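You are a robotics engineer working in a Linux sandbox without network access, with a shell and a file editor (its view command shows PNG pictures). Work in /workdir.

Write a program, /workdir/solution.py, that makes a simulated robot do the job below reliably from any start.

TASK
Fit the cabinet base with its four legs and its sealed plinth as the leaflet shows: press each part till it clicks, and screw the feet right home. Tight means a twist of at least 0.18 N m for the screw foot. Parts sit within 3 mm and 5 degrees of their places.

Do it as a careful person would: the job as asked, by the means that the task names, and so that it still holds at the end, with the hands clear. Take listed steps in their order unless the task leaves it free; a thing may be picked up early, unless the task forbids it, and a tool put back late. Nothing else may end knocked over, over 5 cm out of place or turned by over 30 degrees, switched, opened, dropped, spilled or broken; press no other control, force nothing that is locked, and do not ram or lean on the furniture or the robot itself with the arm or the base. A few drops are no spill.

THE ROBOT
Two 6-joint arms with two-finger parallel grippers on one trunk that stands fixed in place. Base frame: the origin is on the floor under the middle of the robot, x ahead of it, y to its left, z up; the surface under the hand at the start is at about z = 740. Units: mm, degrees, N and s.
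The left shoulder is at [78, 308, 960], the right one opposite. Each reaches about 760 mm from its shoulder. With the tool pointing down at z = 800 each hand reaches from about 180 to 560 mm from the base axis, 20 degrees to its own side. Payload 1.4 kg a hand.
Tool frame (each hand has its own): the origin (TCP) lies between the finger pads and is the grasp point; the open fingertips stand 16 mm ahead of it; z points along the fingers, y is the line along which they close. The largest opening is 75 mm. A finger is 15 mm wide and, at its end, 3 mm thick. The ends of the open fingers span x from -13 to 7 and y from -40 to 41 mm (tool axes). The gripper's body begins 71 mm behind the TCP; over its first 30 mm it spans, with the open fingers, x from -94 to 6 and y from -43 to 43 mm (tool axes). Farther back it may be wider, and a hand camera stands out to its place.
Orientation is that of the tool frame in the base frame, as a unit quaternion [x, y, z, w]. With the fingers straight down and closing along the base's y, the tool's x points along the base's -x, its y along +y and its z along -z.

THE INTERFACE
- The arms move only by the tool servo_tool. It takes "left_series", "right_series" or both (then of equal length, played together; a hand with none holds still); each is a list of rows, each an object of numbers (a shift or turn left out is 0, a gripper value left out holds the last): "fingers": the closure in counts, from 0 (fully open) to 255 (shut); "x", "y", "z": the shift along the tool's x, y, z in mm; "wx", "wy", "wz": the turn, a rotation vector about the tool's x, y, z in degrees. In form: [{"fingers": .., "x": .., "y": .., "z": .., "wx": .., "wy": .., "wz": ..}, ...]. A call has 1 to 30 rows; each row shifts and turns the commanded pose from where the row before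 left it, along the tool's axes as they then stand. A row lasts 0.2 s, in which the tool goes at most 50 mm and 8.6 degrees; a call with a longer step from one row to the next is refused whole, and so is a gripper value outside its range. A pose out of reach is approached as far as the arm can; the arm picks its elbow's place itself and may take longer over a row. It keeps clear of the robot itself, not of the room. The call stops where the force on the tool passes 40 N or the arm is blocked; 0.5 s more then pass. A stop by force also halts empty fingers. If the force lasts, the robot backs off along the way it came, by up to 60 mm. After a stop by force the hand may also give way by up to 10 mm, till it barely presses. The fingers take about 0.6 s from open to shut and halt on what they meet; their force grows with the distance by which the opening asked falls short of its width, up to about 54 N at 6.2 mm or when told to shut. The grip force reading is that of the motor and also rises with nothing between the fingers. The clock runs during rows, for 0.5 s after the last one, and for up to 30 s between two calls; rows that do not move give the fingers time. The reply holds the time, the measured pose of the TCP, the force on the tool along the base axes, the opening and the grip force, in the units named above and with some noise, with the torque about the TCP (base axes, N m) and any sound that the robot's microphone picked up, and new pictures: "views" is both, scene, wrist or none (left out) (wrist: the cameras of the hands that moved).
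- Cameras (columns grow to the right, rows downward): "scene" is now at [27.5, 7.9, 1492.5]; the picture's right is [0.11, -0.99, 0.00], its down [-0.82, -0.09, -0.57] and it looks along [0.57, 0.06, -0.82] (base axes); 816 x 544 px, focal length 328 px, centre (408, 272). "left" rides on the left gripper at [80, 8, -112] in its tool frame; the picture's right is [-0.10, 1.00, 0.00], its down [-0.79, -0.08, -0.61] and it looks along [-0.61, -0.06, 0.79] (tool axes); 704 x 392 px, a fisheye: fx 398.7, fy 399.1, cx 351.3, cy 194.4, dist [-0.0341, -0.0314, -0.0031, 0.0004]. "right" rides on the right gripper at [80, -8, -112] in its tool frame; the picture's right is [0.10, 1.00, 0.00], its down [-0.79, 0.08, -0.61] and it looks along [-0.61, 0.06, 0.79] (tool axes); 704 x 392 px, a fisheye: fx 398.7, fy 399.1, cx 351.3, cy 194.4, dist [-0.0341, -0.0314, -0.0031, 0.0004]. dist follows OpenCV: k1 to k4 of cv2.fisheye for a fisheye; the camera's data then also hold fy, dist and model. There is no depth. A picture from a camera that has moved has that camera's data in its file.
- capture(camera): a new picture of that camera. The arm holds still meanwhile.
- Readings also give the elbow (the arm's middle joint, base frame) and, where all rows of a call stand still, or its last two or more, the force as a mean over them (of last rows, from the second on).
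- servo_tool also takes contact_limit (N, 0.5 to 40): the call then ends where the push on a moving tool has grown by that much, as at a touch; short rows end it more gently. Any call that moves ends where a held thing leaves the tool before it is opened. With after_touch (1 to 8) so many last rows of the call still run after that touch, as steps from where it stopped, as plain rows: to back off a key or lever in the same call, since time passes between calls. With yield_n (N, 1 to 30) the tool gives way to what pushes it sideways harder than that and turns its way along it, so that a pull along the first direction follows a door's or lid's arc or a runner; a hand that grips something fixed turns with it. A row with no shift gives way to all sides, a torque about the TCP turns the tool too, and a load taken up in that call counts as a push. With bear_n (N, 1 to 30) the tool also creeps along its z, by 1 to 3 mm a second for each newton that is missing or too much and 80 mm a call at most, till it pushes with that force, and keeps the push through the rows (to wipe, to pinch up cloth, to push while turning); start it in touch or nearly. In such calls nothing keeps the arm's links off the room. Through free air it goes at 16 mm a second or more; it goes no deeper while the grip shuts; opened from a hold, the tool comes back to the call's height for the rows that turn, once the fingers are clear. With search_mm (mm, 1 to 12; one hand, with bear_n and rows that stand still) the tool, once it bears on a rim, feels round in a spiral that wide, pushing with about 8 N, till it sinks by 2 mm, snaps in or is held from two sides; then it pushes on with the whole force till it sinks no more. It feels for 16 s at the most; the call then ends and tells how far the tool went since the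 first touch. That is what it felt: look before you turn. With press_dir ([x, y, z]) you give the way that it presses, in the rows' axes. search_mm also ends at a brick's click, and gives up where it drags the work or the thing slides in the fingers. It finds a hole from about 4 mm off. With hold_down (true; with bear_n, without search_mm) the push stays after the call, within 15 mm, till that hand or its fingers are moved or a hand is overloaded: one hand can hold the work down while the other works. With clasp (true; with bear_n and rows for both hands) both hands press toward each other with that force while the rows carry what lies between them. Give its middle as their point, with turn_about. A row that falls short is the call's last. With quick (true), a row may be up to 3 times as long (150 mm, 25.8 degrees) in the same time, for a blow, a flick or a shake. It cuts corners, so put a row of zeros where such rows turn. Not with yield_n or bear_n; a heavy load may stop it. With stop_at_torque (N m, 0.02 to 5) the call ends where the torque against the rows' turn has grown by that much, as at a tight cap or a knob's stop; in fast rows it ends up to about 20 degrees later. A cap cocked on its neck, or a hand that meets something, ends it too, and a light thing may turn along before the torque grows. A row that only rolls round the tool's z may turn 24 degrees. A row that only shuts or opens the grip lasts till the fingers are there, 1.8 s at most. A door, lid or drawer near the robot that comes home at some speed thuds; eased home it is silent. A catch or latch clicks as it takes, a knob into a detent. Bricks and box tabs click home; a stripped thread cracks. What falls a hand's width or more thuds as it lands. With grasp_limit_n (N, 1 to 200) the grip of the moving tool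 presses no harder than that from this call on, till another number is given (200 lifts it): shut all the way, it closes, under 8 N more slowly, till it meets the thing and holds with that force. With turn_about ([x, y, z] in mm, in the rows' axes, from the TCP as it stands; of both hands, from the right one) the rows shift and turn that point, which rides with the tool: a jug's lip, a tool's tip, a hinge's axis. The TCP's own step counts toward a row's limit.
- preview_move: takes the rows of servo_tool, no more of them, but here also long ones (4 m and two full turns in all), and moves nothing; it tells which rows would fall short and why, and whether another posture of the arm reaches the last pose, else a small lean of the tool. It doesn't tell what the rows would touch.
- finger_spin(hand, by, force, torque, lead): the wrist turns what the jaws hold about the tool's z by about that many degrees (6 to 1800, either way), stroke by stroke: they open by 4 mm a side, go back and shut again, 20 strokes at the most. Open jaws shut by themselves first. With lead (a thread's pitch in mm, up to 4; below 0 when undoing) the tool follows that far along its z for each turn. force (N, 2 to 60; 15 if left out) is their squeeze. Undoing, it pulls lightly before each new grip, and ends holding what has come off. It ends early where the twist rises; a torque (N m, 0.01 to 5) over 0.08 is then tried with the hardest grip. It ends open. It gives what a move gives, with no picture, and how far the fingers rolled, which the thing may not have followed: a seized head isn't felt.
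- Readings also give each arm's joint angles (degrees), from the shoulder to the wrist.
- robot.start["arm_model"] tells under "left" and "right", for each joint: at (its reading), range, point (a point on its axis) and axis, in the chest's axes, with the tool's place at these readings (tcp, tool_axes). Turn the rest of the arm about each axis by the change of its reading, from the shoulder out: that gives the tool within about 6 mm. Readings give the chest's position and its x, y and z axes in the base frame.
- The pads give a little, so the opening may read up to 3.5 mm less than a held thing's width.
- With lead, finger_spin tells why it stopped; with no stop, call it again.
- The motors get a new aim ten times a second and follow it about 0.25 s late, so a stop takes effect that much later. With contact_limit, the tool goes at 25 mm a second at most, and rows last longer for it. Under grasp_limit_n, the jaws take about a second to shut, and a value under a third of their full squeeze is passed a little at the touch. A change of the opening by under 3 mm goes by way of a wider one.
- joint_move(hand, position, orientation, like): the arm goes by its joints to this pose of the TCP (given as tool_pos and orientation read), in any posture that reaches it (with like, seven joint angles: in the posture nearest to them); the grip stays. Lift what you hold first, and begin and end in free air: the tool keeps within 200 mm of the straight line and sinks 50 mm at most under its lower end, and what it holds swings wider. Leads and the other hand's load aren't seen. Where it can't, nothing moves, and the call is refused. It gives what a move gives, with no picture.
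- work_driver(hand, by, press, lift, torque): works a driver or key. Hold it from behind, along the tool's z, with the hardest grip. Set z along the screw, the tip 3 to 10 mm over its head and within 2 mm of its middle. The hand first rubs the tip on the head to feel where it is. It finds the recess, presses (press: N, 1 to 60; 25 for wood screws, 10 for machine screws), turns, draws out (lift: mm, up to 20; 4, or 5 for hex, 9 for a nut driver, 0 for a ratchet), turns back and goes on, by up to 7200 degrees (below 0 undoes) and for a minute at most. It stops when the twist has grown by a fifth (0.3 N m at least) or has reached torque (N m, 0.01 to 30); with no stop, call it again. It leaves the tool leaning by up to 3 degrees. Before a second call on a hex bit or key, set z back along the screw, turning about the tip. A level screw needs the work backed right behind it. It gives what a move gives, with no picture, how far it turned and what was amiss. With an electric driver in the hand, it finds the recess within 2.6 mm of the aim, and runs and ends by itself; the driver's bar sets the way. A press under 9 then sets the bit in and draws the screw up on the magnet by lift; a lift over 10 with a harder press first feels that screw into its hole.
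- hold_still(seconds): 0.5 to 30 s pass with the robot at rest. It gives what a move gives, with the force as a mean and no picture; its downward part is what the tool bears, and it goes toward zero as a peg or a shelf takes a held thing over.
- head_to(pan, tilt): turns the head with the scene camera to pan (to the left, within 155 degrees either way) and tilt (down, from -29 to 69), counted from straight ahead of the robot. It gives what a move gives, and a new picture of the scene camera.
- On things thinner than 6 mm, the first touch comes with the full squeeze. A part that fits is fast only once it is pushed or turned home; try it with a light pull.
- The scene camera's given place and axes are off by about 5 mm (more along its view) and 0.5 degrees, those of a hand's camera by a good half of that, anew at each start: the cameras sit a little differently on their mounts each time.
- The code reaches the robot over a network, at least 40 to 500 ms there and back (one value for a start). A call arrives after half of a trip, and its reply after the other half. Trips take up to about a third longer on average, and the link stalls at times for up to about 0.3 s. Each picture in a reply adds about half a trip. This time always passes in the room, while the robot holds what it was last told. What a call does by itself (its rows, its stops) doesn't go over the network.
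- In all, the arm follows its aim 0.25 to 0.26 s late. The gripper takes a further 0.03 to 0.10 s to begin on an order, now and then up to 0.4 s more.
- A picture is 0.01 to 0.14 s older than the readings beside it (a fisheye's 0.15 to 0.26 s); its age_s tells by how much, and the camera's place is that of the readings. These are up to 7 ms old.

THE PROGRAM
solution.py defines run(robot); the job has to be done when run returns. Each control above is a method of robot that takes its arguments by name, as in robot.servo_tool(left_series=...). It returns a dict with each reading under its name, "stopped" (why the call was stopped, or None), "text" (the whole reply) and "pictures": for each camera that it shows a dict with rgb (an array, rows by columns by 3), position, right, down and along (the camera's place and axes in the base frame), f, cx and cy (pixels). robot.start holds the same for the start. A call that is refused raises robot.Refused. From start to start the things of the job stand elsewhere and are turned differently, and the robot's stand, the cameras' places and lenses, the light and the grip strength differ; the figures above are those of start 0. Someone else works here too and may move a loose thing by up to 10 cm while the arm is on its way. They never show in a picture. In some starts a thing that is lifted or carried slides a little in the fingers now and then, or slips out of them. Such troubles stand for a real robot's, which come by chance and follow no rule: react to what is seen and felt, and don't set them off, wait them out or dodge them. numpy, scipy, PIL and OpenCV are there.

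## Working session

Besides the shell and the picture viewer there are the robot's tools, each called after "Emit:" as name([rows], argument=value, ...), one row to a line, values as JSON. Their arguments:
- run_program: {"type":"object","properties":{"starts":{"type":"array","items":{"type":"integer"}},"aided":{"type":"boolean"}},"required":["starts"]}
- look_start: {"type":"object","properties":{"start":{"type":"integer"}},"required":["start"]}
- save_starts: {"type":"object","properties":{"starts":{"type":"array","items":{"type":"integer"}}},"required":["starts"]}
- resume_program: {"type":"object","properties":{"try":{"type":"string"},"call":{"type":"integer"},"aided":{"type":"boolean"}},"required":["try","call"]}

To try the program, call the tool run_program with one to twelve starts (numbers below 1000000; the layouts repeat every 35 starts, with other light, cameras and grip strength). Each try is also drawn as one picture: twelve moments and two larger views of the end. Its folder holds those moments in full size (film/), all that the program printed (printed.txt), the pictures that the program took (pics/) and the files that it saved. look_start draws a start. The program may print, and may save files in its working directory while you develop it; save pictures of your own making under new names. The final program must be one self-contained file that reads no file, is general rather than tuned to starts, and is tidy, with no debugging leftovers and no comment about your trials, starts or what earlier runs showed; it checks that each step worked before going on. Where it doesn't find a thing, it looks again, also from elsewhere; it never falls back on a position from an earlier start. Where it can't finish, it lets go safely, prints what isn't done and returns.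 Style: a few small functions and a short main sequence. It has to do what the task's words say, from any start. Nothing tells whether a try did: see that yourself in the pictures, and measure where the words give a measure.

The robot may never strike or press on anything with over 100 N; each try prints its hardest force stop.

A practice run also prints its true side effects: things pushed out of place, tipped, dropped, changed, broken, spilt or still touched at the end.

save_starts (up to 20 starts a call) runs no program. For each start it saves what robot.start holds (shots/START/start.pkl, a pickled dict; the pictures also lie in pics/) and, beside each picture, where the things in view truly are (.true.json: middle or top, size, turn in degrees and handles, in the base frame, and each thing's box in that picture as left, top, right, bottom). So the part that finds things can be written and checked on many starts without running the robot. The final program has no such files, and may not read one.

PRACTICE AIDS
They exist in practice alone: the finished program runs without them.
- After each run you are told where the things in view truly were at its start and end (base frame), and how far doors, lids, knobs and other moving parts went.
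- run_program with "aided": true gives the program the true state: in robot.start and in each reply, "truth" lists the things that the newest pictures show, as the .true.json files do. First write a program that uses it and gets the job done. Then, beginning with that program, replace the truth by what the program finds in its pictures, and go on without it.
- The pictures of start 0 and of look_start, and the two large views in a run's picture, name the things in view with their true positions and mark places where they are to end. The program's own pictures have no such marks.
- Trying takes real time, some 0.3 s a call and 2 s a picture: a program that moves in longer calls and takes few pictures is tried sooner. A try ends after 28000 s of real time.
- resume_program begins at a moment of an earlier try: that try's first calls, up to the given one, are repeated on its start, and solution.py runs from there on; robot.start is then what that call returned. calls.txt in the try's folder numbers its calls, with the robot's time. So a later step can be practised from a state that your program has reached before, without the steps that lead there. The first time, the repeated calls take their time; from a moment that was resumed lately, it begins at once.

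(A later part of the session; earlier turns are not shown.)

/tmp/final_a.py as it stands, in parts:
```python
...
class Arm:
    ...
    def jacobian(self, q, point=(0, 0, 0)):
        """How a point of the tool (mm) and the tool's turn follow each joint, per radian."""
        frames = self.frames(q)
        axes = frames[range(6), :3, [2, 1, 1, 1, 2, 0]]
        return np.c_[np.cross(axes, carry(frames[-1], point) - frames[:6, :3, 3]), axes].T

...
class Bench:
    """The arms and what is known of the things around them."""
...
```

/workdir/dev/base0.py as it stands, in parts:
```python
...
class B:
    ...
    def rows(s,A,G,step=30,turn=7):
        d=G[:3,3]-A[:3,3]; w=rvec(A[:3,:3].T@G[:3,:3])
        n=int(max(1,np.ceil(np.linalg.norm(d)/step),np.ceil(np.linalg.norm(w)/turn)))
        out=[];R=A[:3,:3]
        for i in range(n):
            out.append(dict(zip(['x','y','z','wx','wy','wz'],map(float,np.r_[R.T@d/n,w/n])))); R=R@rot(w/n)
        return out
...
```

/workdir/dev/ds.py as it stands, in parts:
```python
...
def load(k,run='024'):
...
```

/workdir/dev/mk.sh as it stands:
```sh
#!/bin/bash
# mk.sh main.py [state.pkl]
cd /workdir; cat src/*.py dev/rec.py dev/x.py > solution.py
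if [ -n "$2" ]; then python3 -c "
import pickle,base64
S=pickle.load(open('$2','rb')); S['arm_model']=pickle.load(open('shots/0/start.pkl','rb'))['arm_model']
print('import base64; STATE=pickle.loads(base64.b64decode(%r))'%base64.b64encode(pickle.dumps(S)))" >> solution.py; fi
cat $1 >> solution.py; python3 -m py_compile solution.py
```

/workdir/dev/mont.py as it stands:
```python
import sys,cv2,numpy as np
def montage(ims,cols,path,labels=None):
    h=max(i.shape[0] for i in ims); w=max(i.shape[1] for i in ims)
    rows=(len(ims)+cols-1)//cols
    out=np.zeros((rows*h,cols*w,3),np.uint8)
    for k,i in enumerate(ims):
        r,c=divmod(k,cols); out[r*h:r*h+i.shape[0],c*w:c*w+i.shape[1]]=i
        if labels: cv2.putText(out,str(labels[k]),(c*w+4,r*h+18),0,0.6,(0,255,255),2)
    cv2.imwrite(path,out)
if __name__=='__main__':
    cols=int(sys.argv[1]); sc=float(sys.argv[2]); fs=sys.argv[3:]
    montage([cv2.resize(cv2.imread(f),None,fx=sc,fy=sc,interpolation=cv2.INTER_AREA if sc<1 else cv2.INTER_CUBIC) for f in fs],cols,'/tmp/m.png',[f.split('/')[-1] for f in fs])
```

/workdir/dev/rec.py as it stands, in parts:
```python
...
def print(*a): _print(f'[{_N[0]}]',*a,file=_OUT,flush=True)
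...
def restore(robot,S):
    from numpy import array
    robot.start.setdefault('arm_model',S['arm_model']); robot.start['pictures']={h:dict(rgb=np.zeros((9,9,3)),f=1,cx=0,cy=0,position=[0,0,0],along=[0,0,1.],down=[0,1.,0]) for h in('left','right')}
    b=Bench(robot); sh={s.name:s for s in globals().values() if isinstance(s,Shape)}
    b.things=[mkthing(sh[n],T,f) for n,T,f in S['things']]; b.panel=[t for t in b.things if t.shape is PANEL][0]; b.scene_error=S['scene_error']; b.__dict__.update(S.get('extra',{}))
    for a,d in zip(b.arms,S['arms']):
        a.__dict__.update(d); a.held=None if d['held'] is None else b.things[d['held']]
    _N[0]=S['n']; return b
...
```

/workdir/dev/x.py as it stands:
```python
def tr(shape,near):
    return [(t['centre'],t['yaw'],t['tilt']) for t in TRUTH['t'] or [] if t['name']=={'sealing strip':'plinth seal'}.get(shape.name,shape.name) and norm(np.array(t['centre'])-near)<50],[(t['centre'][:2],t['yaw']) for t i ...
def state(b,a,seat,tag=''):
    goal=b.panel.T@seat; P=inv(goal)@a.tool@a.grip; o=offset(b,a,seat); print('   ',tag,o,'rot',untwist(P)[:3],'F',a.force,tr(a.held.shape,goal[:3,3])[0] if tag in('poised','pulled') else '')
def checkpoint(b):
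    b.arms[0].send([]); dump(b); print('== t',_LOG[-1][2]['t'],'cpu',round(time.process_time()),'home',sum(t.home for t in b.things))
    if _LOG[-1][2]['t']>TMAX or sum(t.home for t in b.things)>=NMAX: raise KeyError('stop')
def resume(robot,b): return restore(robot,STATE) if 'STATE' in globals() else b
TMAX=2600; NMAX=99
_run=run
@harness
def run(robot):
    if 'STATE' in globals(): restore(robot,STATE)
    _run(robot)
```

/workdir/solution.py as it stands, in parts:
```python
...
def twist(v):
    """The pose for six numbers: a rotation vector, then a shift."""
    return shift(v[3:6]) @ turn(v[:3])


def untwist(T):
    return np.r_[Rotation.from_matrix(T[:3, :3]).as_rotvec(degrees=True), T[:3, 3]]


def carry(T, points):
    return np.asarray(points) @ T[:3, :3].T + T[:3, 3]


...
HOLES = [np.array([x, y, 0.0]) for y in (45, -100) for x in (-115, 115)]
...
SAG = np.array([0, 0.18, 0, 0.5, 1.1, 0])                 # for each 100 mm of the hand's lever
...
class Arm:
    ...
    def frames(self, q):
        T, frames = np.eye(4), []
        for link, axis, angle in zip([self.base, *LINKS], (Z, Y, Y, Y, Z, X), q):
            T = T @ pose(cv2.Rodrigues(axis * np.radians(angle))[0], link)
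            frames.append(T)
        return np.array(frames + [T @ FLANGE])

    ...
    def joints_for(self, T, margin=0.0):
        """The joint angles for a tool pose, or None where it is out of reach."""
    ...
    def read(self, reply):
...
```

View /tmp/m.png

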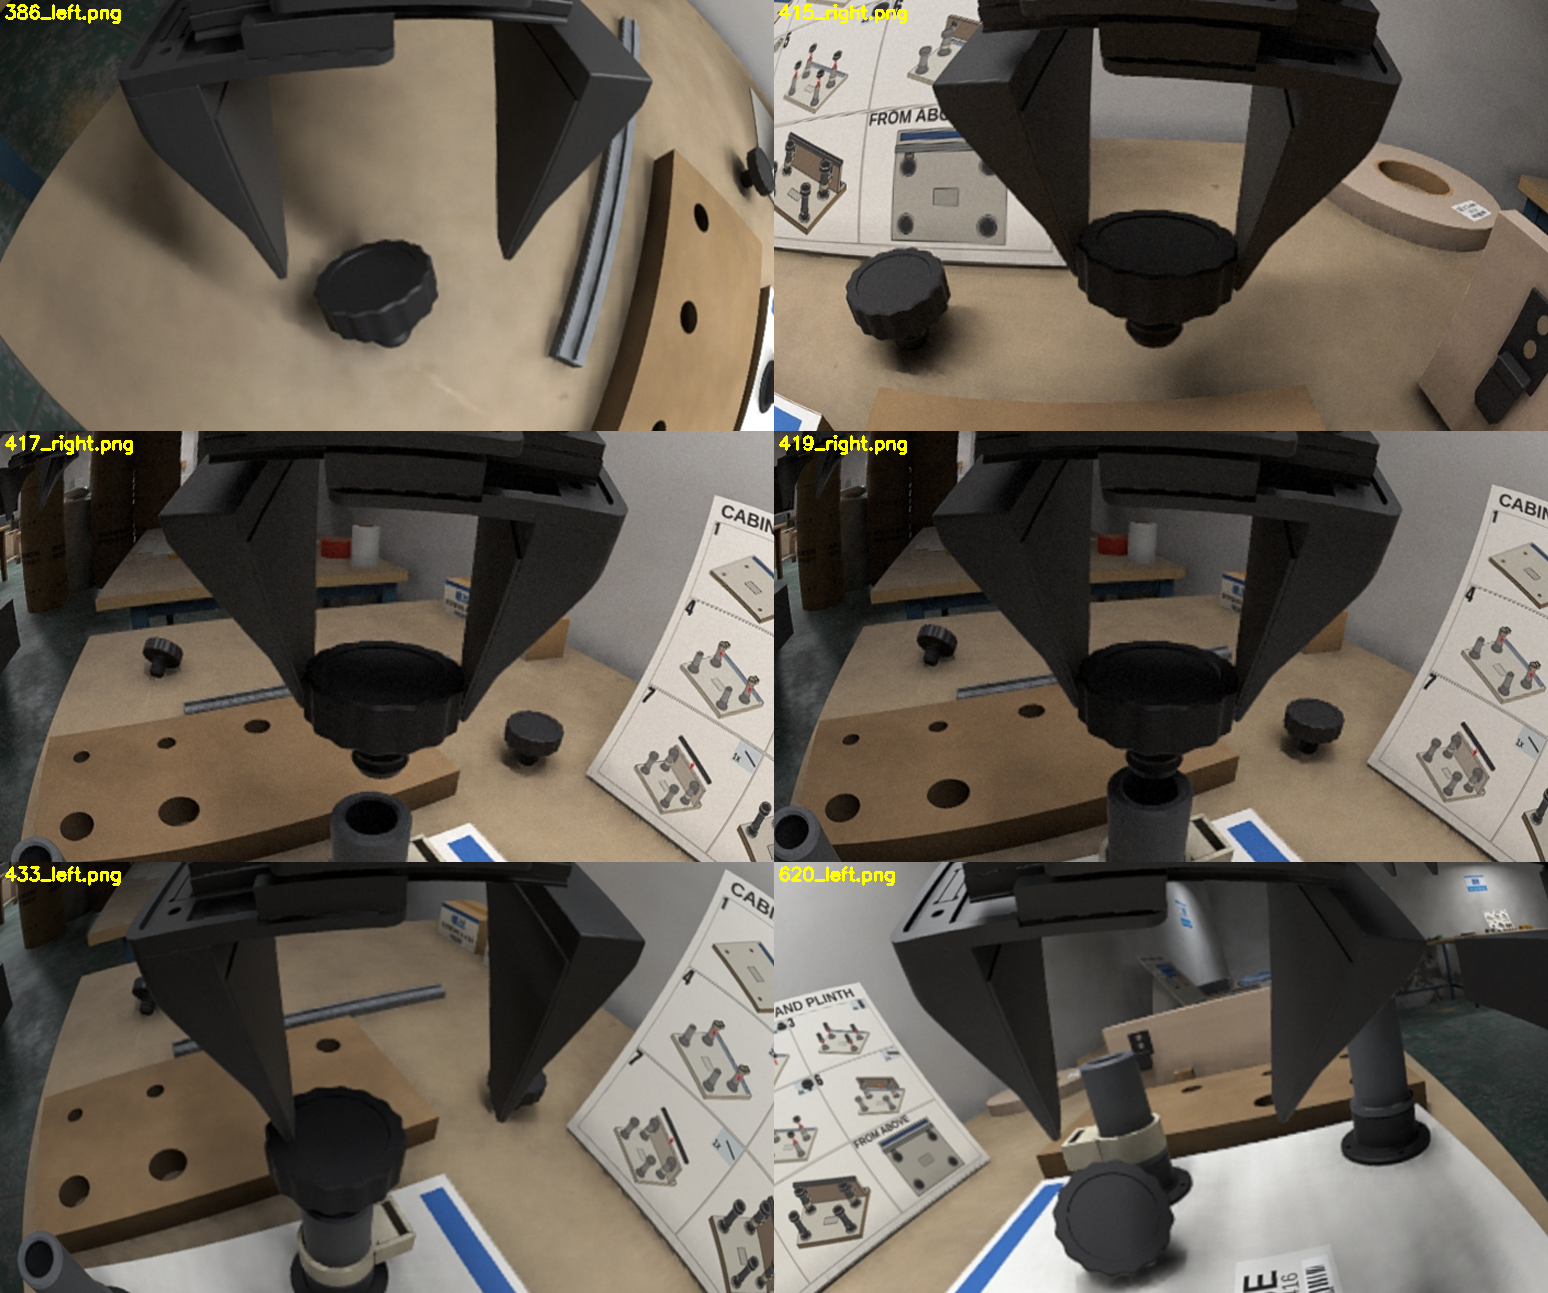

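```bash
cd /workdir/dev; cat > chk.py <<'E'
import numpy as np,sys
# start: front-left hole, front-right hole, back holes (any order), board middle
def chk(name,legs,board):
    legs=np.array(legs,float); b=np.array(board,float)
    o=np.argsort(np.linalg.norm(legs-b,axis=1)); f,k=legs[o[:2]],legs[o[2:]]
    x=f[0]-f[1]; x2=k[0]-k[1]; x=x+x2*np.sign(x@x2); x/=np.linalg.norm(x); y=np.array([-x[1],x[0]]); y*=np.sign(y@(b-k.mean(0)))
    c=legs.mean(0)+27.5*y; print(name,'along %.1f across %.1f'%((b-c)@x,(b-c)@y-88.3))
if __name__=='__main__':
  chk(105,[(535,20),(311,-31),(343,-173),(567,-122)],(414,37))
  chk(106,[(228,62),(226,-168),(371,-169),(373,61)],(414,-54))
  chk(107,[(268,81),(287,-148),(431,-137),(412,93)],(465,-18))
  chk(108,[(370,64),(225,58),(233,-171),(378,-166)],(418,-49))
  chk(109,[(511,3),(367,19),(485,-225),(341,-209)],(540,-116))
  chk(110,[(457,173),(313,156),(339,-72),(483,-56)],(513,63))
  chk(111,[(347,122),(343,-108),(492,119),(487,-111)],(532,2))
  chk(113,[(404,75),(259,67),(270,-162),(415,-155)],(451,-38))
  chk(114,[(311,63),(328,-167),(455,74),(473,-156)],(507,-37))
  chk(115,[(393,78),(248,70),(405.7,-152),(261,-160)],(443,-34))
  chk(116,[(368,24),(232,-212),(377,-206),(223,18)],(416,-89))
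E
python chk.py; cat > endview.py <<'E'
import sys,glob,cv2
from mont import montage
ims=[];names=[]
for d in sorted(glob.glob(f'/workdir/runs/{sys.argv[1]}_start*')):
    f=sorted(glob.glob(d+'/film/*.png'))[-1]; i=cv2.imread(f); h,w=i.shape[:2]
    ims.append(cv2.resize(i[int(h*.25):int(h*.75),int(w*.27):int(w*.73)],(500,362),interpolation=cv2.INTER_CUBIC)); names.append(d.split('_')[-1])
montage(ims,3,'/tmp/m.png',names)
E
python endview.py 032; cd ..; echo 'TMAX=980; PATIENCE=4' > dev/m11.py; dev/mk.sh dev/m11.py
```

```text
105 along 0.8 across 0.4
106 along 0.5 across -1.3
107 along 0.2 across 0.1
108 along 0.7 across 0.8
109 along -0.0 across -1.1
110 along 0.3 across -0.1
111 along 1.3 across -1.0
113 along 0.3 across -1.7
114 along 0.7 across -0.2
115 along 0.5 across 0.5
116 along 0.5 across 0.3
```

View /tmp/m.png

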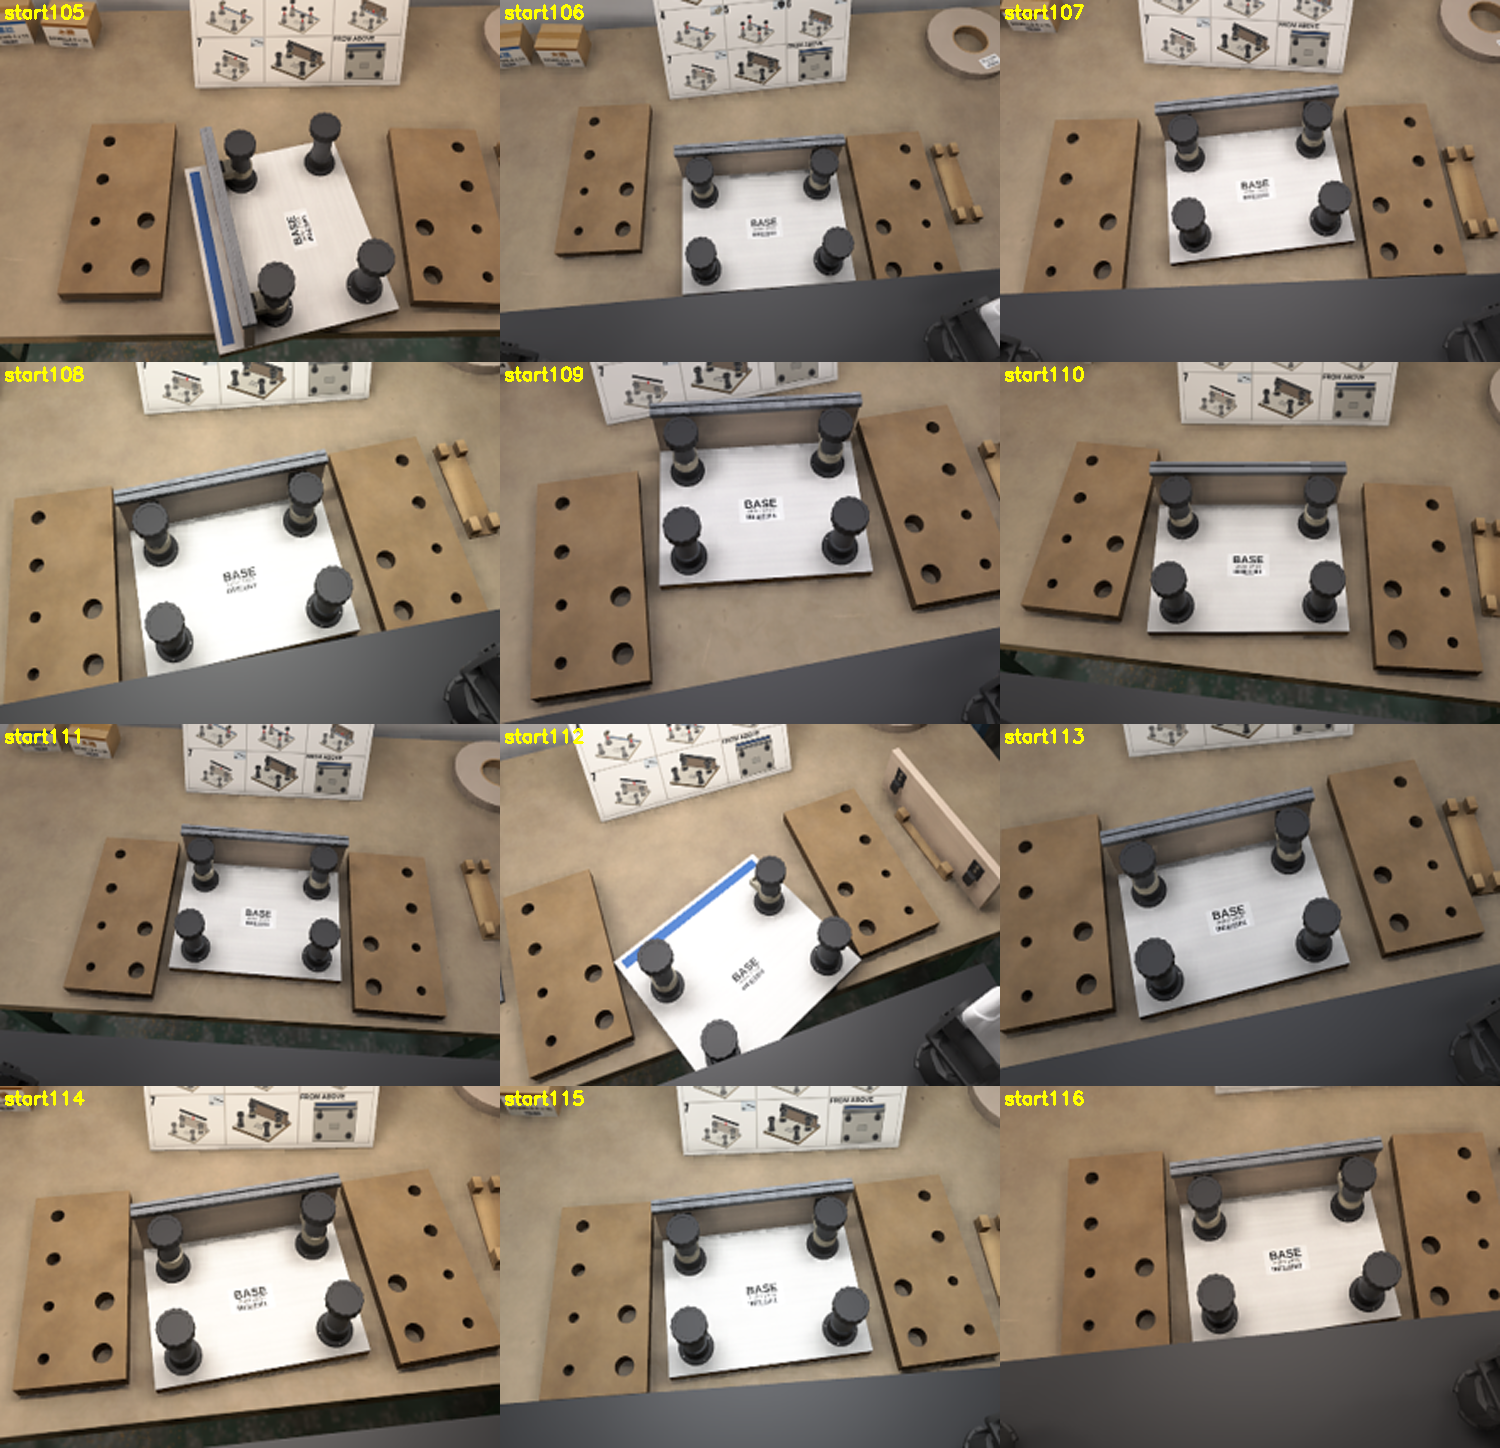

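Emit:
run_program(starts=[112], aided=true)

```text
start 112: the program ran to its end; ended at 1155 s after 515 calls; force stops 0; side effects: none; picture: runs/033_start112/film.png
truly, at the start (base frame, mm): cabinet base panel middle [426.0, -96.0, 749.0], turned -90.0 degrees; plinth clip middle [454.0, 154.0, 773.0], turned 63.0 degrees; plinth clip middle [470.0, -397.0, 773.0], turned -46.0 degrees; plinth board middle [436.0, -535.0, 792.0], turned -173.0 degrees; leg socket middle [583.0, 361.0, 757.0], turned -73.0 degrees; leg tube middle [306.0, 125.0, 786.0], turned -86.0 degrees; screw foot middle [671.0, 118.0, 759.0], turned 96.0 degrees; leg socket middle [310.0, -417.0, 771.0], turned -88.0 degrees; leg tube middle [307.0, -332.0, 786.0], turned -88.0 degrees; screw foot middle [637.0, -274.0, 759.0], turned -14.0 degrees; leg socket middle [488.0, 336.0, 757.0], turned -58.0 degrees; leg tube middle [386.0, 131.0, 786.0], turned -86.0 degrees; screw foot middle [716.0, 197.0, 759.0], turned 31.0 degrees; leg socket middle [390.0, -414.0, 771.0], turned -88.0 degrees; leg tube middle [386.0, -329.0, 786.0], turned -88.0 degrees; screw foot middle [613.0, -388.0, 760.0], turned 24.0 degrees
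truly, at the end (base frame, mm): cabinet base panel middle [427.0, -97.0, 749.0], turned -90.0 degrees; plinth clip middle [480.0, 18.0, 794.0], turned -87.0 degrees; plinth clip middle [480.0, -212.0, 794.0], turned -90.0 degrees; plinth board middle [436.0, -535.0, 792.0], turned -173.0 degrees; leg socket middle [472.0, 18.0, 765.0], turned -117.0 degrees; leg tube middle [327.0, 18.0, 803.0], turned -101.0 degrees; screw foot middle [671.0, 118.0, 759.0], turned 96.0 degrees; leg socket middle [327.0, -212.0, 765.0], turned -42.0 degrees; leg tube middle [472.0, -212.0, 803.0], turned -88.0 degrees; screw foot middle [637.0, -274.0, 759.0], turned -14.0 degrees; leg socket middle [327.0, 18.0, 765.0], turned -103.0 degrees; leg tube middle [472.0, 18.0, 803.0], turned -86.0 degrees; screw foot middle [472.0, 18.0, 860.0], turned 29.0 degrees; leg socket middle [472.0, -212.0, 765.0], turned -42.0 degrees; leg tube middle [327.0, -212.0, 803.0], turned -58.0 degrees; screw foot middle [613.0, -388.0, 760.0], turned 24.0 degrees
EXC k
    checkpoint(bench)  #DBG
    ~~~~~~~~~~^^^^^^^
  File "solution.py", line 2259, in checkpoint
    if _LOG[-1][2]['t']>TMAX or sum(t.home for t in b.things)>=NMAX: raise KeyError('stop')
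                                                                     ^^^^^^^^^^^^^^^^^^^^^^
KeyError: 'stop'
```

```bash
cd /workdir; L=runs/033_start112/log.txt; grep -nE 'calib|Setback|plan|pick|regrip|fetch|drag|gone|moved|real|drawn|  panel|grip ' $L | cut -c1-190 | head -130
```

```text
1:[47] calib [2.  0.9 1.5 3.9 2.3 1.  2.5 1.9 0.7 1.2 1.1 1.8 1.1 0.7 0.9 1.3 1.9 0.9 0.7 1.4] [  0.    0.  -89.7 417.1 -92.  758. ]
24:[99] plan leg socket left [-115.   45.] pitch 20 [-3.1  0.  18. ] 38
25:[101] pick leg socket left [570.1 367.3 759.4] 1 0.68 [ 0.6  0.5 -0.   0.8  0.4 -1.2]
26:[108]   grip 36.6 [ 0.2 -0.4 -0.  -3.  -0.5 -0.6]
28:[112]   panel 0.84 133 [-0.2  0.1  0.   0.4  0.5 -0.7]
31:[115]   panel 0.87 119 [ 0.   0.  -0.1  0.1 -0.2 -0.1]
41:[124] plan leg socket left [-115. -100.] pitch 0 [-0.   0.  18.5] 38
42:[126] pick leg socket left [475.3 341.5 759.3] 2 0.62 [-1.5  0.7  0.   1.   0.3 -0.5]
43:[130]   grip 36.9 [ 0.3 -0.1 -0.2 -0.9  0.3 -0. ]
45:[134]   panel 0.95 115 [ 0.1 -0.1  0.1  0.1 -0.4  0.7]
47:[136]   panel 0.97 90 [-0.   0.  -0.1  0.  -0.2 -0.2]
50:[138]   panel 0.97 90 [ 0.   0.   0.   0.5 -0.2  0.1]
53:[140]   panel 0.97 90 [-0. -0. -0. -0.  0. -0.]
63:[149] plan leg socket right [ 115. -100.] pitch 0 [-0.   0.  18.5] 38
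64:[152] pick leg socket right [ 302.  -413.6  774.7] 1 0.7 [ 0.6 -1.5  0.   0.5  0.6 -1.9]
65:[156]   grip 36.6 [ 0.1  0.3 -0.   0.7 -1.   0. ]
67:[160]   panel 0.98 73 [ 0.1  0.1  0.1 -1.5  0.6  1. ]
69:[162]   panel 0.98 71 [-0.  -0.   0.1 -0.1 -0.2 -0. ]
79:[171] plan leg socket right [115.  45.] pitch 0 [-0.   0.  18.5] 38
80:[173] pick leg socket right [ 382.1 -409.6  772.8] 1 0.65 [ 0.  -3.6  0.   0.3  1.3 -0.1]
81:[177]   grip 36.6 [-0.   0.4 -0.1  1.1  0.7 -0.5]
83:[181]   panel 0.93 106 [-0.2  0.  -0.2  0.2  0.5 -0.1]
85:[183]   panel 0.93 74 [ 0.1 -0.  -0.1  0.1  0.4 -0.3]
93:[192] plan leg tube right [115.  45.] pitch 0 [-0.  0. 33.] 32
94:[194] pick leg tube right [ 297.8 -327.5  786.3] 0 0.76 [ 0.1 -0.3  0.   1.8 -0.8 -0.2]
95:[198]   grip 30.1 [ 0.   0.2  0.   0.4 -0.2 -1.3]
97:[202]   panel 0.77 294 [ 0.   0.   0.1  0.5 -0.3  0.1]
99:[204]   panel 0.8 263 [-0.  -0.1  0.1 -0.  -0.1 -0.4]
103:[207]   panel 0.79 265 [ 0.  -0.   0.   0.  -0.2  0.2]
112:[215] plan leg tube right [ 115. -100.] pitch 0 [-0.  0. 33.] 32
113:[217] pick leg tube right [ 377.8 -323.3  786.3] 0 0.79 [-0.5 -0.4 -0.   1.  -0.9  0. ]
114:[221]   grip 30.1 [-0.   0.  -0.2  0.5  0.  -0. ]
116:[225]   panel 0.79 248 [-0.1 -0.1 -0.   0.3 -0.1  0.3]
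119:[228]   panel 0.85 215 [ 0.   0.1  0.2 -0.7 -0.1 -0. ]
129:[237] plan leg tube left [-115. -100.] pitch 0 [-0.  0. 33.] 32
130:[240] pick leg tube left [294.1 129.  786.3] 0 0.76 [ 0.1 -0.   0.   0.9 -0.7 -1.1]
131:[244]   grip 30.7 [-0.1 -0.   0.1 -0.2  0.4  0.4]
133:[248]   panel 0.79 292 [-0.1  0.1 -0.1  1.  -0.6 -0.9]
137:[252]   panel 0.81 264 [ 0.1 -0.1 -0.1  0.6  0.2  0.1]
146:[260] plan leg tube left [-115.   45.] pitch 15 [-2.3  0.  32.7] 32
147:[262] pick leg tube left [374.4 135.5 786.3] 0 0.81 [ 0.4  0.3  0.   1.3 -0.8 -0.9]
148:[269]   grip 30.7 [-0.1  0.2  0.  -1.5  1.9 -1.9]
150:[273]   panel 0.72 272 [ 0.1  0.1  0.  -0.3  1.4 -0.4]
153:[276]   panel 0.78 244 [-0.1 -0.1 -0.1  0.1 -0.5  0.2]
163:[285] plan plinth clip left [-115.   45.] pitch 20 [-3.1  8.7 11. ] 57
164:[287] pick plinth clip left [450.9 155.  773. ] 0 0.78 [ 0.  -0.2  0.3  0.6  0.8 -0.5]
165:[291]   grip 55.8 [-0.2  0.1 -0.2 -0.5  1.2 -0.7]
167:[296]   panel 0.79 315 [ 0.2 -0.   0.3  1.4  0.7  0.1]
169:[298]   panel 0.75 355 [ 0.1  0.  -0.1 -0.1 -0.1 -0.2]
177:[308]   panel 0.76 364 [ 0.1  0.1 -0.  -0.5 -0.1  0.8]
181:[310] plan plinth clip right [115.  45.] pitch 0 [-0.  -0.  11.5] 39.5
182:[314] pick plinth clip right [ 457.2 -398.   773. ] 0 0.75 [-0.  -0.1 -0.7  0.5 -0.2 -0.8]
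183:[319]   grip 37.8 [-0.  -0.  -0.2 -0.4  0.4  0.4]
185:[323]   panel 0.77 421 [-0.1 -0.   0.1 -1.6 -0.6 -0.4]
187:[325]   panel 0.73 392 [ 0.  -0.  -0.1 -0.   0.1  0.1]
192:[329]   panel 0.74 393 [ 0.1 -0.  -0.  -0.1  0.1 -0.1]
200:[339]   panel 0.83 370 [-0.2 -0.   0.1 -0.6 -0.9  0.4]
204:[341] plan screw foot left [-115.   45.] pitch 40 [-5.8  0.  19.9] 51
205:[344] pick screw foot left [706.4 204.4 758.6] 1 0.8 [-0.7  0.3 -0.4  5.9 -0.6 -0.2]
206:[349]   grip 49.6 [-0.2  0.1  0.  -0.7  0.6 -1.2]
208:[353]   panel 0.91 182 [-0.2  0.1 -0.3  1.   1.4 -0.3]
212:[357]   panel 0.91 202 [ 0.   0.1  0.1 -0.1 -0.3 -0.8]
215:[359]   panel 0.89 204 [-0.  -0.1  0.1  0.1  0.4  0.2]
225:[372]   panel 0.8 149 [-0.   0.  -0.2  0.4  0.2  0.9]
227:[375] Setback: the screw foot is not where it was
288:[515] real 1301.9872896671295 cpu 164.786516852 pics 160
```

```bash
cd /workdir; L=runs/033_start112/log.txt; sed -n 204,275p $L | cut -c1-210; python - <<'E'
import pickle,numpy as np
np.set_printoptions(precision=1,suppress=True,linewidth=200)
L,V=pickle.load(open('runs/033_start112/log.pkl','rb'))
for i in range(369,379):
    n,k,r=L[i]
    if n=='servo_tool':
        s=[x for x in k if 'series' in x][0]; rows=k[s]
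        print(i+1,s,len(rows),np.sum([[r_.get(a,0) for a in('x','y','z','wx','wy','wz')] for r_ in rows],0),rows[0].get('fingers'),r['left_tool_pos'],r['left_joint angles'],r['left_force'],r['left_grip_width'],r['left_grasp_force'],r['t'])
    else: print(i+1,n,k)
E
```

```text
[341] plan screw foot left [-115.   45.] pitch 40 [-5.8  0.  19.9] 51
[344] pick screw foot left [706.4 204.4 758.6] 1 0.8 [-0.7  0.3 -0.4  5.9 -0.6 -0.2]
[349]   grip 49.6 [-0.2  0.1  0.  -0.7  0.6 -1.2]
[351]   inhand 0.75 [-0.4 -0.1 -0.3  1.6  0.1  1.6] 49.6
[353]   panel 0.91 182 [-0.2  0.1 -0.3  1.   1.4 -0.3]
[353]   inhand 0.79 [ 0.   0.1 -0.5  0.   0.  -0. ] 49.6
[354]     poised [-4.6  1.9 -1.6] rot [ 0.1  0.7 -0.2] F [ 0.5 -0.1  1.7] [([470.0, 19.0, 864.0], 19.0, 1)]
[355]     poised [-1.1  0.5  1.7] rot [ 0.  -0.3  0.1] F [0.7 1.2 0.6] [([473.0, 18.0, 868.0], 19.0, 0)]
[357]   panel 0.91 202 [ 0.   0.1  0.1 -0.1 -0.3 -0.8]
[357]   inhand 0.72 [ 0.   0.   0.1  0.  -0.  -0. ] 49.6
[357]     poised [1.  0.4 0.4] rot [ 0.1 -0.1  0.1] F [-0.5  0.4  0.9] [([474.0, 18.0, 866.0], 19.0, 0)]
[359]   panel 0.89 204 [-0.  -0.1  0.1  0.1  0.4  0.2]
[359]   inhand 0.73 [ 0.  -0.   0.3  0.   0.  -0. ] 49.6
[359]     poised [-0.7 -0.1  0.7] rot [0.3 0.2 0.2] F [-0.3  0.2  0.7] [([473.0, 18.0, 866.0], 19.0, 1)]
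[360]     dip 0 [-1.4 -0.  19.3] rot [0.4 0.3 0.3] F [-1.8  2.   4.3] 
[361]     bear 0 [-2.5 -0.5 18.2] rot [0.2 0.3 0.1] F [-0.6  0.8  7.4] 
[362]     turned [-1.9  0.2 18. ] rot [-0.   0.2 35.2] F [-3.3  1.8  2.4] 
[364]     pulled [-1.5  0.2 19.7] rot [ 0.1  0.2 35.2] F [-0.7 -0.8 -2.9] [([472.0, 18.0, 859.0], -21.0, 0)]
[365]     pulled [-1.7  0.1 20. ] rot [ 0.1  0.3 35.2] F [ 1.5 -0.5 -4.7] [([472.0, 18.0, 859.0], -21.0, 0)]
[370] == t 777.1 cpu 94 home 10
[370] stroke left 192.5 165.0
[372]   panel 0.8 149 [-0.   0.  -0.2  0.4  0.2  0.9]
[375]   foot 0 0.0 ([([472.0, 18.0, 859.0], -21.0, 0)], [([427.0, -97.0], -90.0)])
[375] Setback: the screw foot is not where it was
[375] 4 ['run', 'work', 'fit_next', 'screw_home']
[383] looked left 1 30 0 [1.4]
[389] looked right 1 52 2 [0.]
[390] part screw foot 0.19 [ 256.7 -794.6  761.4] 7 False
[390] part screw foot 0.19 [ 256.7 -794.6  761.4] 7 False
[390] part screw foot 0.2 [ 248.7 -779.4  795.6] 104 False
[405] looked left 3 147 7 [0.6 0.  0. ]
[411] looked right 1 52 2 [0.]
[412] part screw foot 0.19 [ 254.3 -790.3  765.7] 9 False
[412] part screw foot 0.09 [550.4   0.4 759.3] 5 False
[412] part screw foot 0.19 [ 254.3 -790.3  765.7] 9 False
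[412] part screw foot 0.09 [550.4   0.4 759.3] 5 False
[412] part screw foot 0.23 [ 254.3 -790.1  774.8] 111 False
[412] part screw foot 0.2 [526.3   4.2 772.9] 73 False
[423] looked left 5 165 5 [0. 0. 0. 0. 1.]
[437] looked right 6 217 6 [0. 0. 0. 0. 0. 0.]
[438] part screw foot 0.2 [ 221.8 -187.8  758.7] 7 False
[438] part screw foot 0.14 [800.6  21.3 754.1] 2 False
[438] part screw foot 0.2 [ 221.8 -187.8  758.7] 7 False
[438] part screw foot 0.14 [800.6  21.3 754.1] 2 False
[438] part screw foot 0.2 [ 234.  -183.4  777. ] 111 False
[438] part screw foot 0.18 [794.4  23.7 778.5] 110 False
[443] looked left 4 59 2 [0.  1.4 0.  1.4]
[451] looked right 8 39 3 [1.4 0.  1.4 1.4 0.  1.4 1.4 1.4]
[453] part screw foot 0.14 [800.6  21.3 754.1] 2 False
[453] part screw foot 0.14 [800.6  21.3 754.1] 2 False
[453] part screw foot 0.18 [794.4  23.7 778.5] 110 False
[460] looked left 2 73 3 [0. 0.]
[466] looked right 10 46 2 [0.  1.4 1.4 1.4 1.4 1.4 0.  1.4 1.4 1.4]
[472] looked left 1 50 2 [0.]
[488] looked right 11 158 7 [1.4 0.6 1.  1.4 0.  0.  0.6 0.  1.  1.  0.3]
[513] looked right 12 274 11 [0.  0.  0.  0.  0.  0.  0.2 0.  0.6 0.  1.  0. ]
[514] part screw foot 0.17 [ 295.2 -796.6  764.8] 9 False
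[514] part screw foot 0.14 [ 238.4 -800.7  758.9] 3 False
[514] part screw foot 0.14 [ 345.9 -792.8  772.7] 1 False
[514] part screw foot 0.17 [ 295.2 -796.6  764.8] 9 False
[514] part screw foot 0.14 [ 238.4 -800.7  758.9] 3 False
[514] part screw foot 0.14 [ 345.9 -792.8  772.7] 1 False
[514] part screw foot 0.19 [ 304.4 -799.8  774.3] 139 False
[514] part screw foot 0.16 [ 336.1 -797.4  770.7] 122 False
[514] part screw foot 0.16 [ 238.4 -801.5  771.2] 140 False
[515] == t 1154.9 cpu 165 home 10
[515] Traceback (most recent call last):
  File "solution.py", line 2239, in run
    try: main(Rec(robot))
         ~~~~^^^^^^^^^^^^
  File "solution.py", line 2266, in run
    _run(robot)
370 left_series 1 [0. 0. 0. 0. 0. 0.] None [461.3, 13.3, 944.8] [32.1, 20.7, 0.0, 97.1, 18.5, 75.2, -17.5] [0.1, -0.3, -0.5] 69.4 0.0 777.1
371 left_series 22 [   9.7  -17.6   50.1  -38.2   12.2 -110.7] 17 [480.1, -9.5, 911.7] [36.1, 54.4, 0.0, 40.0, 77.7, 103.9, 96.1] [-1.7, 0.8, -1.7] 69.4 0.1 783.0
372 capture {'camera': 'left'}
373 left_series 4 [ 4.3  7.1 12.2 -0.2  0.5  1. ] None [476.9, -7.9, 906.4] [36.1, 52.0, 0.0, 45.8, 74.1, 103.8, 96.0] [4.4, -3.2, 5.4] 69.4 0.1 785.0
374 left_series 3 [ 2.9 14.9 21.8 -4.4 -0.4  1.2] None [475.9, -7.6, 904.4] [36.1, 52.0, 0.0, 46.1, 74.0, 103.7, 95.9] [4.0, -3.2, 10.0] 69.1 0.0 786.4
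375 left_series 2 [0. 0. 0. 0. 0. 0.] 255 [461.6, 1.5, 900.6] [36.2, 51.8, 0.0, 46.8, 77.4, 103.4, 95.9] [0.8, -0.9, 8.4] 0.0 40.4 788.0
376 left_series 1 [0. 0. 0. 0. 0. 0.] None [461.5, 1.5, 900.6] [36.2, 51.8, 0.0, 46.8, 77.3, 103.4, 95.9] [0.5, -0.9, 8.9] 0.0 40.6 789.0
377 left_series 30 [-412.   555.   -24.8   -8.5    1.9  -14.5] None [125.2, 567.9, 1011.5] [-73.4, -0.5, 0.0, 97.2, 71.3, 95.0, 0.5] [0.3, 0.7, -0.3] 0.0 40.8 795.9
378 left_series 1 [0. 0. 0. 0. 0. 0.] None [124.9, 568.0, 1011.5] [-73.5, -0.5, 0.0, 97.2, 71.2, 95.0, 0.4] [0.5, 2.4, 1.6] 0.0 40.8 796.8
379 right_series 1 [0. 0. 0. 0. 0. 0.] None [124.8, 567.9, 1011.4] [-73.5, -0.5, 0.0, 97.2, 71.2, 95.0, 0.4] [0.6, 0.8, 1.4] 0.0 40.9 797.8
```

```bash
cd /workdir/dev; head -20 lib.py | cut -c1-200; cat > t90.py <<'E'
import pickle,numpy as np,types,sys,os
os.chdir('/tmp')
exec(open('/workdir/solution.py').read())
print=_print
R='/workdir/runs/033_start112/'
L,V=pickle.load(open(R+'log.pkl','rb'))
S=pickle.load(open(R+'state0370.pkl','rb')); st=pickle.load(open('/workdir/shots/0/start.pkl','rb')); S['arm_model']=st['arm_model']
rb=types.SimpleNamespace(start=dict(L[369][2])); b=restore(rb,S); a=b.arms[0]
print(a.errors); print('aim',a.aim,'q',a.q, 'limits',a.limits)
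cmd=a.frames(a.aim)[-1]
for i in range(370,376):
    n,k,r=L[i]
    if n=='servo_tool':
        for row in k['left_series']:
            cmd=cmd@twist([row.get(x,0) for x in('wx','wy','wz','x','y','z')])
            if i==370:
                e=a.errors.copy(); a.errors=0*e; a.errors[1]=-SAG; print('   ',cmd[:3,3],a.joints_for(cmd,-20)); a.errors=e
        a.read(r); print(i+1,'q',a.q,'tool',untwist(a.tool),'cmd-read',untwist(inv(a.frames(a.q)[-1])@cmd))
        print([l for l in r['text'].split('\n') if not l.startswith(('t:','left_','right_','chest','head'))])
print(carry(b.panel.T,HOLES))
E
python t90.py
```

```text
import glob,sys,pickle,json,os
os.environ['OMP_NUM_THREADS']='1'; os.environ['OPENBLAS_NUM_THREADS']='1'
sys.path.insert(0,'/workdir/dev')
for _f in sorted(glob.glob('/workdir/src/*.py')): exec(compile(open(_f).read(),_f,'exec'))
from mont import montage
np.set_printoptions(precision=2,suppress=True,linewidth=200)
def loadpic(f):
    d=json.load(open(f[:-4]+'.json')); d['rgb']=cv2.imread(f)[...,::-1]; return View(d)
def draw(view,items,size=300,gamma=.6,pad=1.25,flip=True,screens=()):
    px=[view.project(seen_edges(view,s,T,screens)[:,:3]) for s,T in items]
    a=np.vstack(px)
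    if not len(a): a=np.array([[0,0],[700,390.]])
    c=(a.min(0)+a.max(0))/2; r=max(10,(a.max(0)-a.min(0)).max()/2*pad); k=size/2/r*(-1 if flip and view.lens is not None else 1)
    M=np.array([[k,0,size/2-k*c[0]],[0,k,size/2-k*c[1]]])
    im=(view.rgb[...,::-1]/255)**gamma*255; im[view.free<.5,0]+=40
    im=np.ascontiguousarray(np.clip(cv2.warpAffine(np.float32(im),M,(size,size),flags=cv2.INTER_CUBIC),0,255).astype(np.uint8))
    for p,col in zip(px,[(0,0,255),(0,255,0),(255,255,0),(0,255,255)]*9):
        for u in p@M[:,:2].T+M[:,2]: cv2.circle(im,tuple(int(x*8) for x in u),7,col,-1,cv2.LINE_AA,3)
    return im
class FakeRobot:
[[ 0.3 -0.4  0.2  6.1  0.6 -0.1]
 [ 0.  -0.  -0.  -0.1 -0.2 -0. ]
 [ 0.3 -0.5  0.  11.7  0.3 -3.9]
 [ 0.   0.2 -0.  -0.2  0.1  0.4]]
aim [-32.1  20.    6.3  19.  -14.9  17.5] q [-32.1  20.7   7.1  18.5 -14.8  17.5] limits [[-173.  -88.  -88.  -88.  -88. -118.]
 [ 148.  118.   85.   88.   88.  118.]]
    [463.   14.2 939.1] [-32.   22.5   4.8  20.8 -13.4  13.5]
    [459.1   8.2 936.4] [-32.8  24.1   2.   23.9 -12.    7.8]
    [458.4   6.8 934.4] [-33.   25.5  -0.2  26.4 -10.7   3.2]
    [457.8   5.5 932.5] [-33.2  26.9  -2.5  29.   -9.7  -1.5]
    [457.    3.4 930.2] [-33.4  28.7  -5.7  32.5  -7.8  -8.1]
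    [456.3   1.3 927.9] [-33.6  30.7  -9.1  36.2  -6.3 -14.7]
    [456.1  -0.3 926.4] [-33.8  32.2 -11.6  39.   -4.7 -20.2]
    [455.9  -2.  924.8] [-34.   33.8 -14.3  41.9  -3.4 -25.6]
    [455.7  -3.6 923.3] [-34.1  35.5 -17.1  45.1  -2.2 -31. ]
    [456.   -4.9 921.7] [-34.4  37.1 -19.7  48.   -0.5 -36.8]
    [456.4  -6.2 920.2] [-34.6  38.8 -22.5  51.1   0.9 -42.7]
    [456.8  -7.5 918.6] [-34.7  40.6 -25.7  54.5   2.2 -48.5]
    [457.7  -8.  917. ] [-34.9  42.1 -28.   57.2   3.7 -53.9]
    [458.6  -8.4 915.4] [-35.1  43.7 -30.7  60.2   5.1 -59.3]
    [459.5  -8.9 913.9] [-35.3  45.4 -33.7  63.4   6.2 -64.8]
    [461.   -8.3 911.8] [-35.5  47.2 -36.6  66.8   8.1 -71.4]
    [462.5  -7.6 909.7] [-35.7  49.3 -40.2  70.6   9.6 -78.1]
    [463.7  -6.4 908.2] [-35.9  50.6 -42.3  73.   10.8 -82.7]
    [464.9  -5.2 906.7] [-36.   52.  -44.8  75.7  11.9 -87.4]
    [466.5  -3.1 904.9] [-36.2  53.7 -47.6  78.7  13.3 -93. ]
    [467.4  -1.6 903.9] [-36.3  54.7 -49.3  80.7  14.2 -96.5]
    [467.4  -1.6 903.9] [-36.3  54.7 -49.3  80.7  14.2 -96.5]
371 q [-36.1  54.4 -50.   77.7  13.9 -96.1] tool [-83.4 143.    7.1 472.4   9.8 902.8] cmd-read [-3.7 -0.7  0.7  0.7 16.1  5.3]
["left joints allow a turn about the tool's z of: [10.0, -20.0]"]
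373 q [-36.1  52.  -44.2  74.1  13.8 -96. ] tool [-83.3 143.    6.6 469.2  11.6 897.4] cmd-read [-4.2 -0.3  1.7  3.6 19.3 12.8]
["left joints allow a turn about the tool's z of: [30.0, -20.0]"]
374 q [-36.1  52.  -43.9  74.   13.7 -95.9] tool [-83.2 143.3   7.  468.2  11.9 895.5] cmd-read [-8.3 -0.8  2.7  5.2 34.7 31.6]
["left joints allow a turn about the tool's z of: [30.0, -20.0]"]
375 q [-36.2  51.8 -43.2  77.4  13.4 -95.9] tool [-83.3 145.   12.  453.8  20.9 893.8] cmd-read [-4.5 -0.7  1.8  5.9 15.1 31.6]
["left joints allow a turn about the tool's z of: [30.0, -20.0]"]
376 q [-36.2  51.8 -43.2  77.3  13.4 -95.9] tool [-83.3 145.   12.  453.9  20.8 893.7] cmd-read [-4.6 -0.7  1.8  5.8 15.2 31.6]
["left joints allow a turn about the tool's z of: [30.0, -20.0]"]
[[ 462.4   22.9  757.3]
 [ 464.2 -207.1  756.8]
 [ 317.4   21.8  758. ]
 [ 319.2 -208.2  757.5]]
```

```bash
cd /workdir/dev; cat > t91.py <<'E'
from lib import *
import types
st=pickle.load(open('/workdir/shots/0/start.pkl','rb'))
b=Bench(types.SimpleNamespace(start=st))
out=[]; E=[]
for d in sorted(glob.glob('/workdir/runs/02[5-9]_*')+glob.glob('/workdir/runs/03[013]_*')):
    ss=sorted(glob.glob(d+'/state*.pkl'))
    if not ss or not os.path.exists(d+'/log.pkl'): continue
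    S=pickle.load(open(ss[0],'rb')); L,V=pickle.load(open(d+'/log.pkl','rb'))
    for a,A in zip(b.arms,S['arms']):
        E.append(A['errors'][0])
        js=np.array([r[a.side+'_joint angles'] for n,k,r in L if n=='servo_tool']); rs=[r for n,k,r in L if n=='servo_tool']
        i=js[:,4].argmax(); a.read(rs[i]); tau=a.jacobian(a.q).T@np.r_[a.force,a.torque*1000]/1000
        out.append((round(js[i,4]+A['errors'][0][3],1),d[-12:],a.side,js[i,4],A['errors'][0][3].round(1),a.q.round(0),tau.round(2)))
for o in sorted(out,key=lambda o:-o[0])[:28]: print(*o)
E=np.array(E); print(E.min(0),E.max(0),E.std(0),E.mean(0))
E
python t91.py
```

```text
89.5 /030_start38 right 84.9 4.6 [12.  8. -4. 85.  1. 12.] [ 0.04  0.05 -0.04 -0.08 -0.   -0.03]
89.5 /031_start73 right 85.4 4.1 [-4.  7. -4. 85.  1. -5.] [ 0.06 -0.15 -0.22 -0.06  0.03  0.01]
88.4 /030_start57 right 87.4 1.0 [ 7. 10. -8. 87.  1.  7.] [ 0.04  0.21 -0.03 -0.21  0.03 -0.01]
87.6 /026_start29 left 87.4 0.2 [ -23.   51.  -45.   87.   14. -110.] [0.58 0.78 1.72 1.69 0.21 0.3 ]
87.5 /026_start13 right 84.2 3.3 [-33.   5.   0.  84.  -1. -32.] [-0.11  0.01  0.19  0.14 -0.05  0.  ]
87.5 /030_start69 right 84.8 2.7 [  42.   56.  -51.   85.   13. -102.] [-0.17  0.94  1.26  1.06 -0.05  0.21]
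87.4 s/025_start3 right 82.9 4.5 [ 9.  4.  2. 83.  0.  9.] [-0.04 -0.04  0.02  0.1  -0.    0.02]
87.4 s/026_start6 left 87.5 -0.1 [ -22.   50.  -42.   88.   14. -112.] [0.08 1.02 1.54 1.25 0.03 0.24]
87.4 s/027_start3 right 82.9 4.5 [ 9.  4.  2. 83.  0.  9.] [-0.03 -0.05  0.04  0.13 -0.    0.02]
86.6 /025_start22 left 82.4 4.2 [-29.  43. -36.  82. -25.  91.] [ 0.32  0.85  1.08  0.69  0.21 -0.14]
86.6 /026_start22 left 82.5 4.1 [-29.  43. -36.  83. -25.  91.] [ 0.33  0.84  1.07  0.68  0.22 -0.14]
86.5 /029_start42 left 80.5 6.0 [-14.  36. -25.  80. -35.  52.] [-0.55  0.66  0.89  0.47 -0.03 -0.08]
86.4 /027_start29 right 87.7 -1.3 [ 34.  61. -49.  88. -13. -65.] [-0.14  0.72  0.75  0.47  0.1   0.06]
86.1 033_start112 left 80.0 6.1 [-15.  36. -25.  80. -35.  52.] [-0.54  0.82  1.22  0.73  0.07 -0.11]
85.9 s/026_start6 right 81.5 4.4 [ 29.  55. -51.  81.  -0. -27.] [-0.17  0.96  1.28  1.03  0.01  0.07]
85.8 /029_start49 right 87.2 -1.4 [-15.  63. -65.  87.  21. -20.] [ 0.02  0.48  0.48  0.4  -0.06  0.02]
85.7 /029_start61 left 82.2 3.5 [-53.  47. -41.  82.   5. -83.] [-0.04  0.52  0.91  0.74  0.    0.1 ]
85.7 /030_start57 left 81.4 4.3 [ -40.   52.  -47.   81.  -15. -101.] [-0.11  0.05  0.11  0.11 -0.01  0.01]
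85.5 /028_start28 right 81.6 3.9 [ 41.  32.   2.  82.  -8. -72.] [ 0.25 -0.06 -0.73 -0.57 -0.02 -0.07]
85.4 /031_start39 right 82.1 3.3 [ 16.  36. -33.  82.  14. 107.] [ 0.17  0.58  1.17  0.92 -0.25 -0.2 ]
85.3 /027_start27 right 80.5 4.8 [  41.   35.  -31.   81.  -14. -110.] [-0.39 -0.1   0.6   0.73 -0.03  0.17]
85.1 /027_start31 left 82.6 2.5 [-45.  48. -43.  83.   5. -75.] [-0.29  0.3   0.85  0.86  0.02  0.14]
85.0 /027_start28 right 81.2 3.8 [28. 34. -4. 81. -5. 93.] [-0.13 -0.11 -0.68 -0.55  0.01  0.04]
84.9 /026_start10 left 81.6 3.3 [-44.  44. -35.  82.  -5. 106.] [ 0.    0.92  1.04  0.62 -0.06 -0.12]
84.8 /031_start41 right 80.2 4.6 [  43.   51.  -47.   80.  -15. -107.] [-0.61  0.37  0.99  1.01 -0.02  0.23]
84.4 /026_start28 right 80.5 3.9 [-28.  43. -25.  81.   7.  32.] [ 0.26  0.43  0.89  0.66  0.01 -0.08]
84.4 /026_start29 right 85.8 -1.4 [  23.   48.  -38.   86.   16. -104.] [0.08 0.51 0.99 0.85 0.03 0.19]
84.1 s/025_start2 right 82.5 1.6 [  14.   34.  -20.   83.   24. -108.] [-0.    0.38  0.86  0.65 -0.08  0.14]
[-0.97 -0.92 -0.49 -4.61 -3.16 -3.76] [0.68 0.46 1.32 6.17 2.97 5.22] [0.32 0.24 0.32 2.37 1.18 2.2 ] [ 0.   -0.27  0.37  0.5   0.17  0.39]
```

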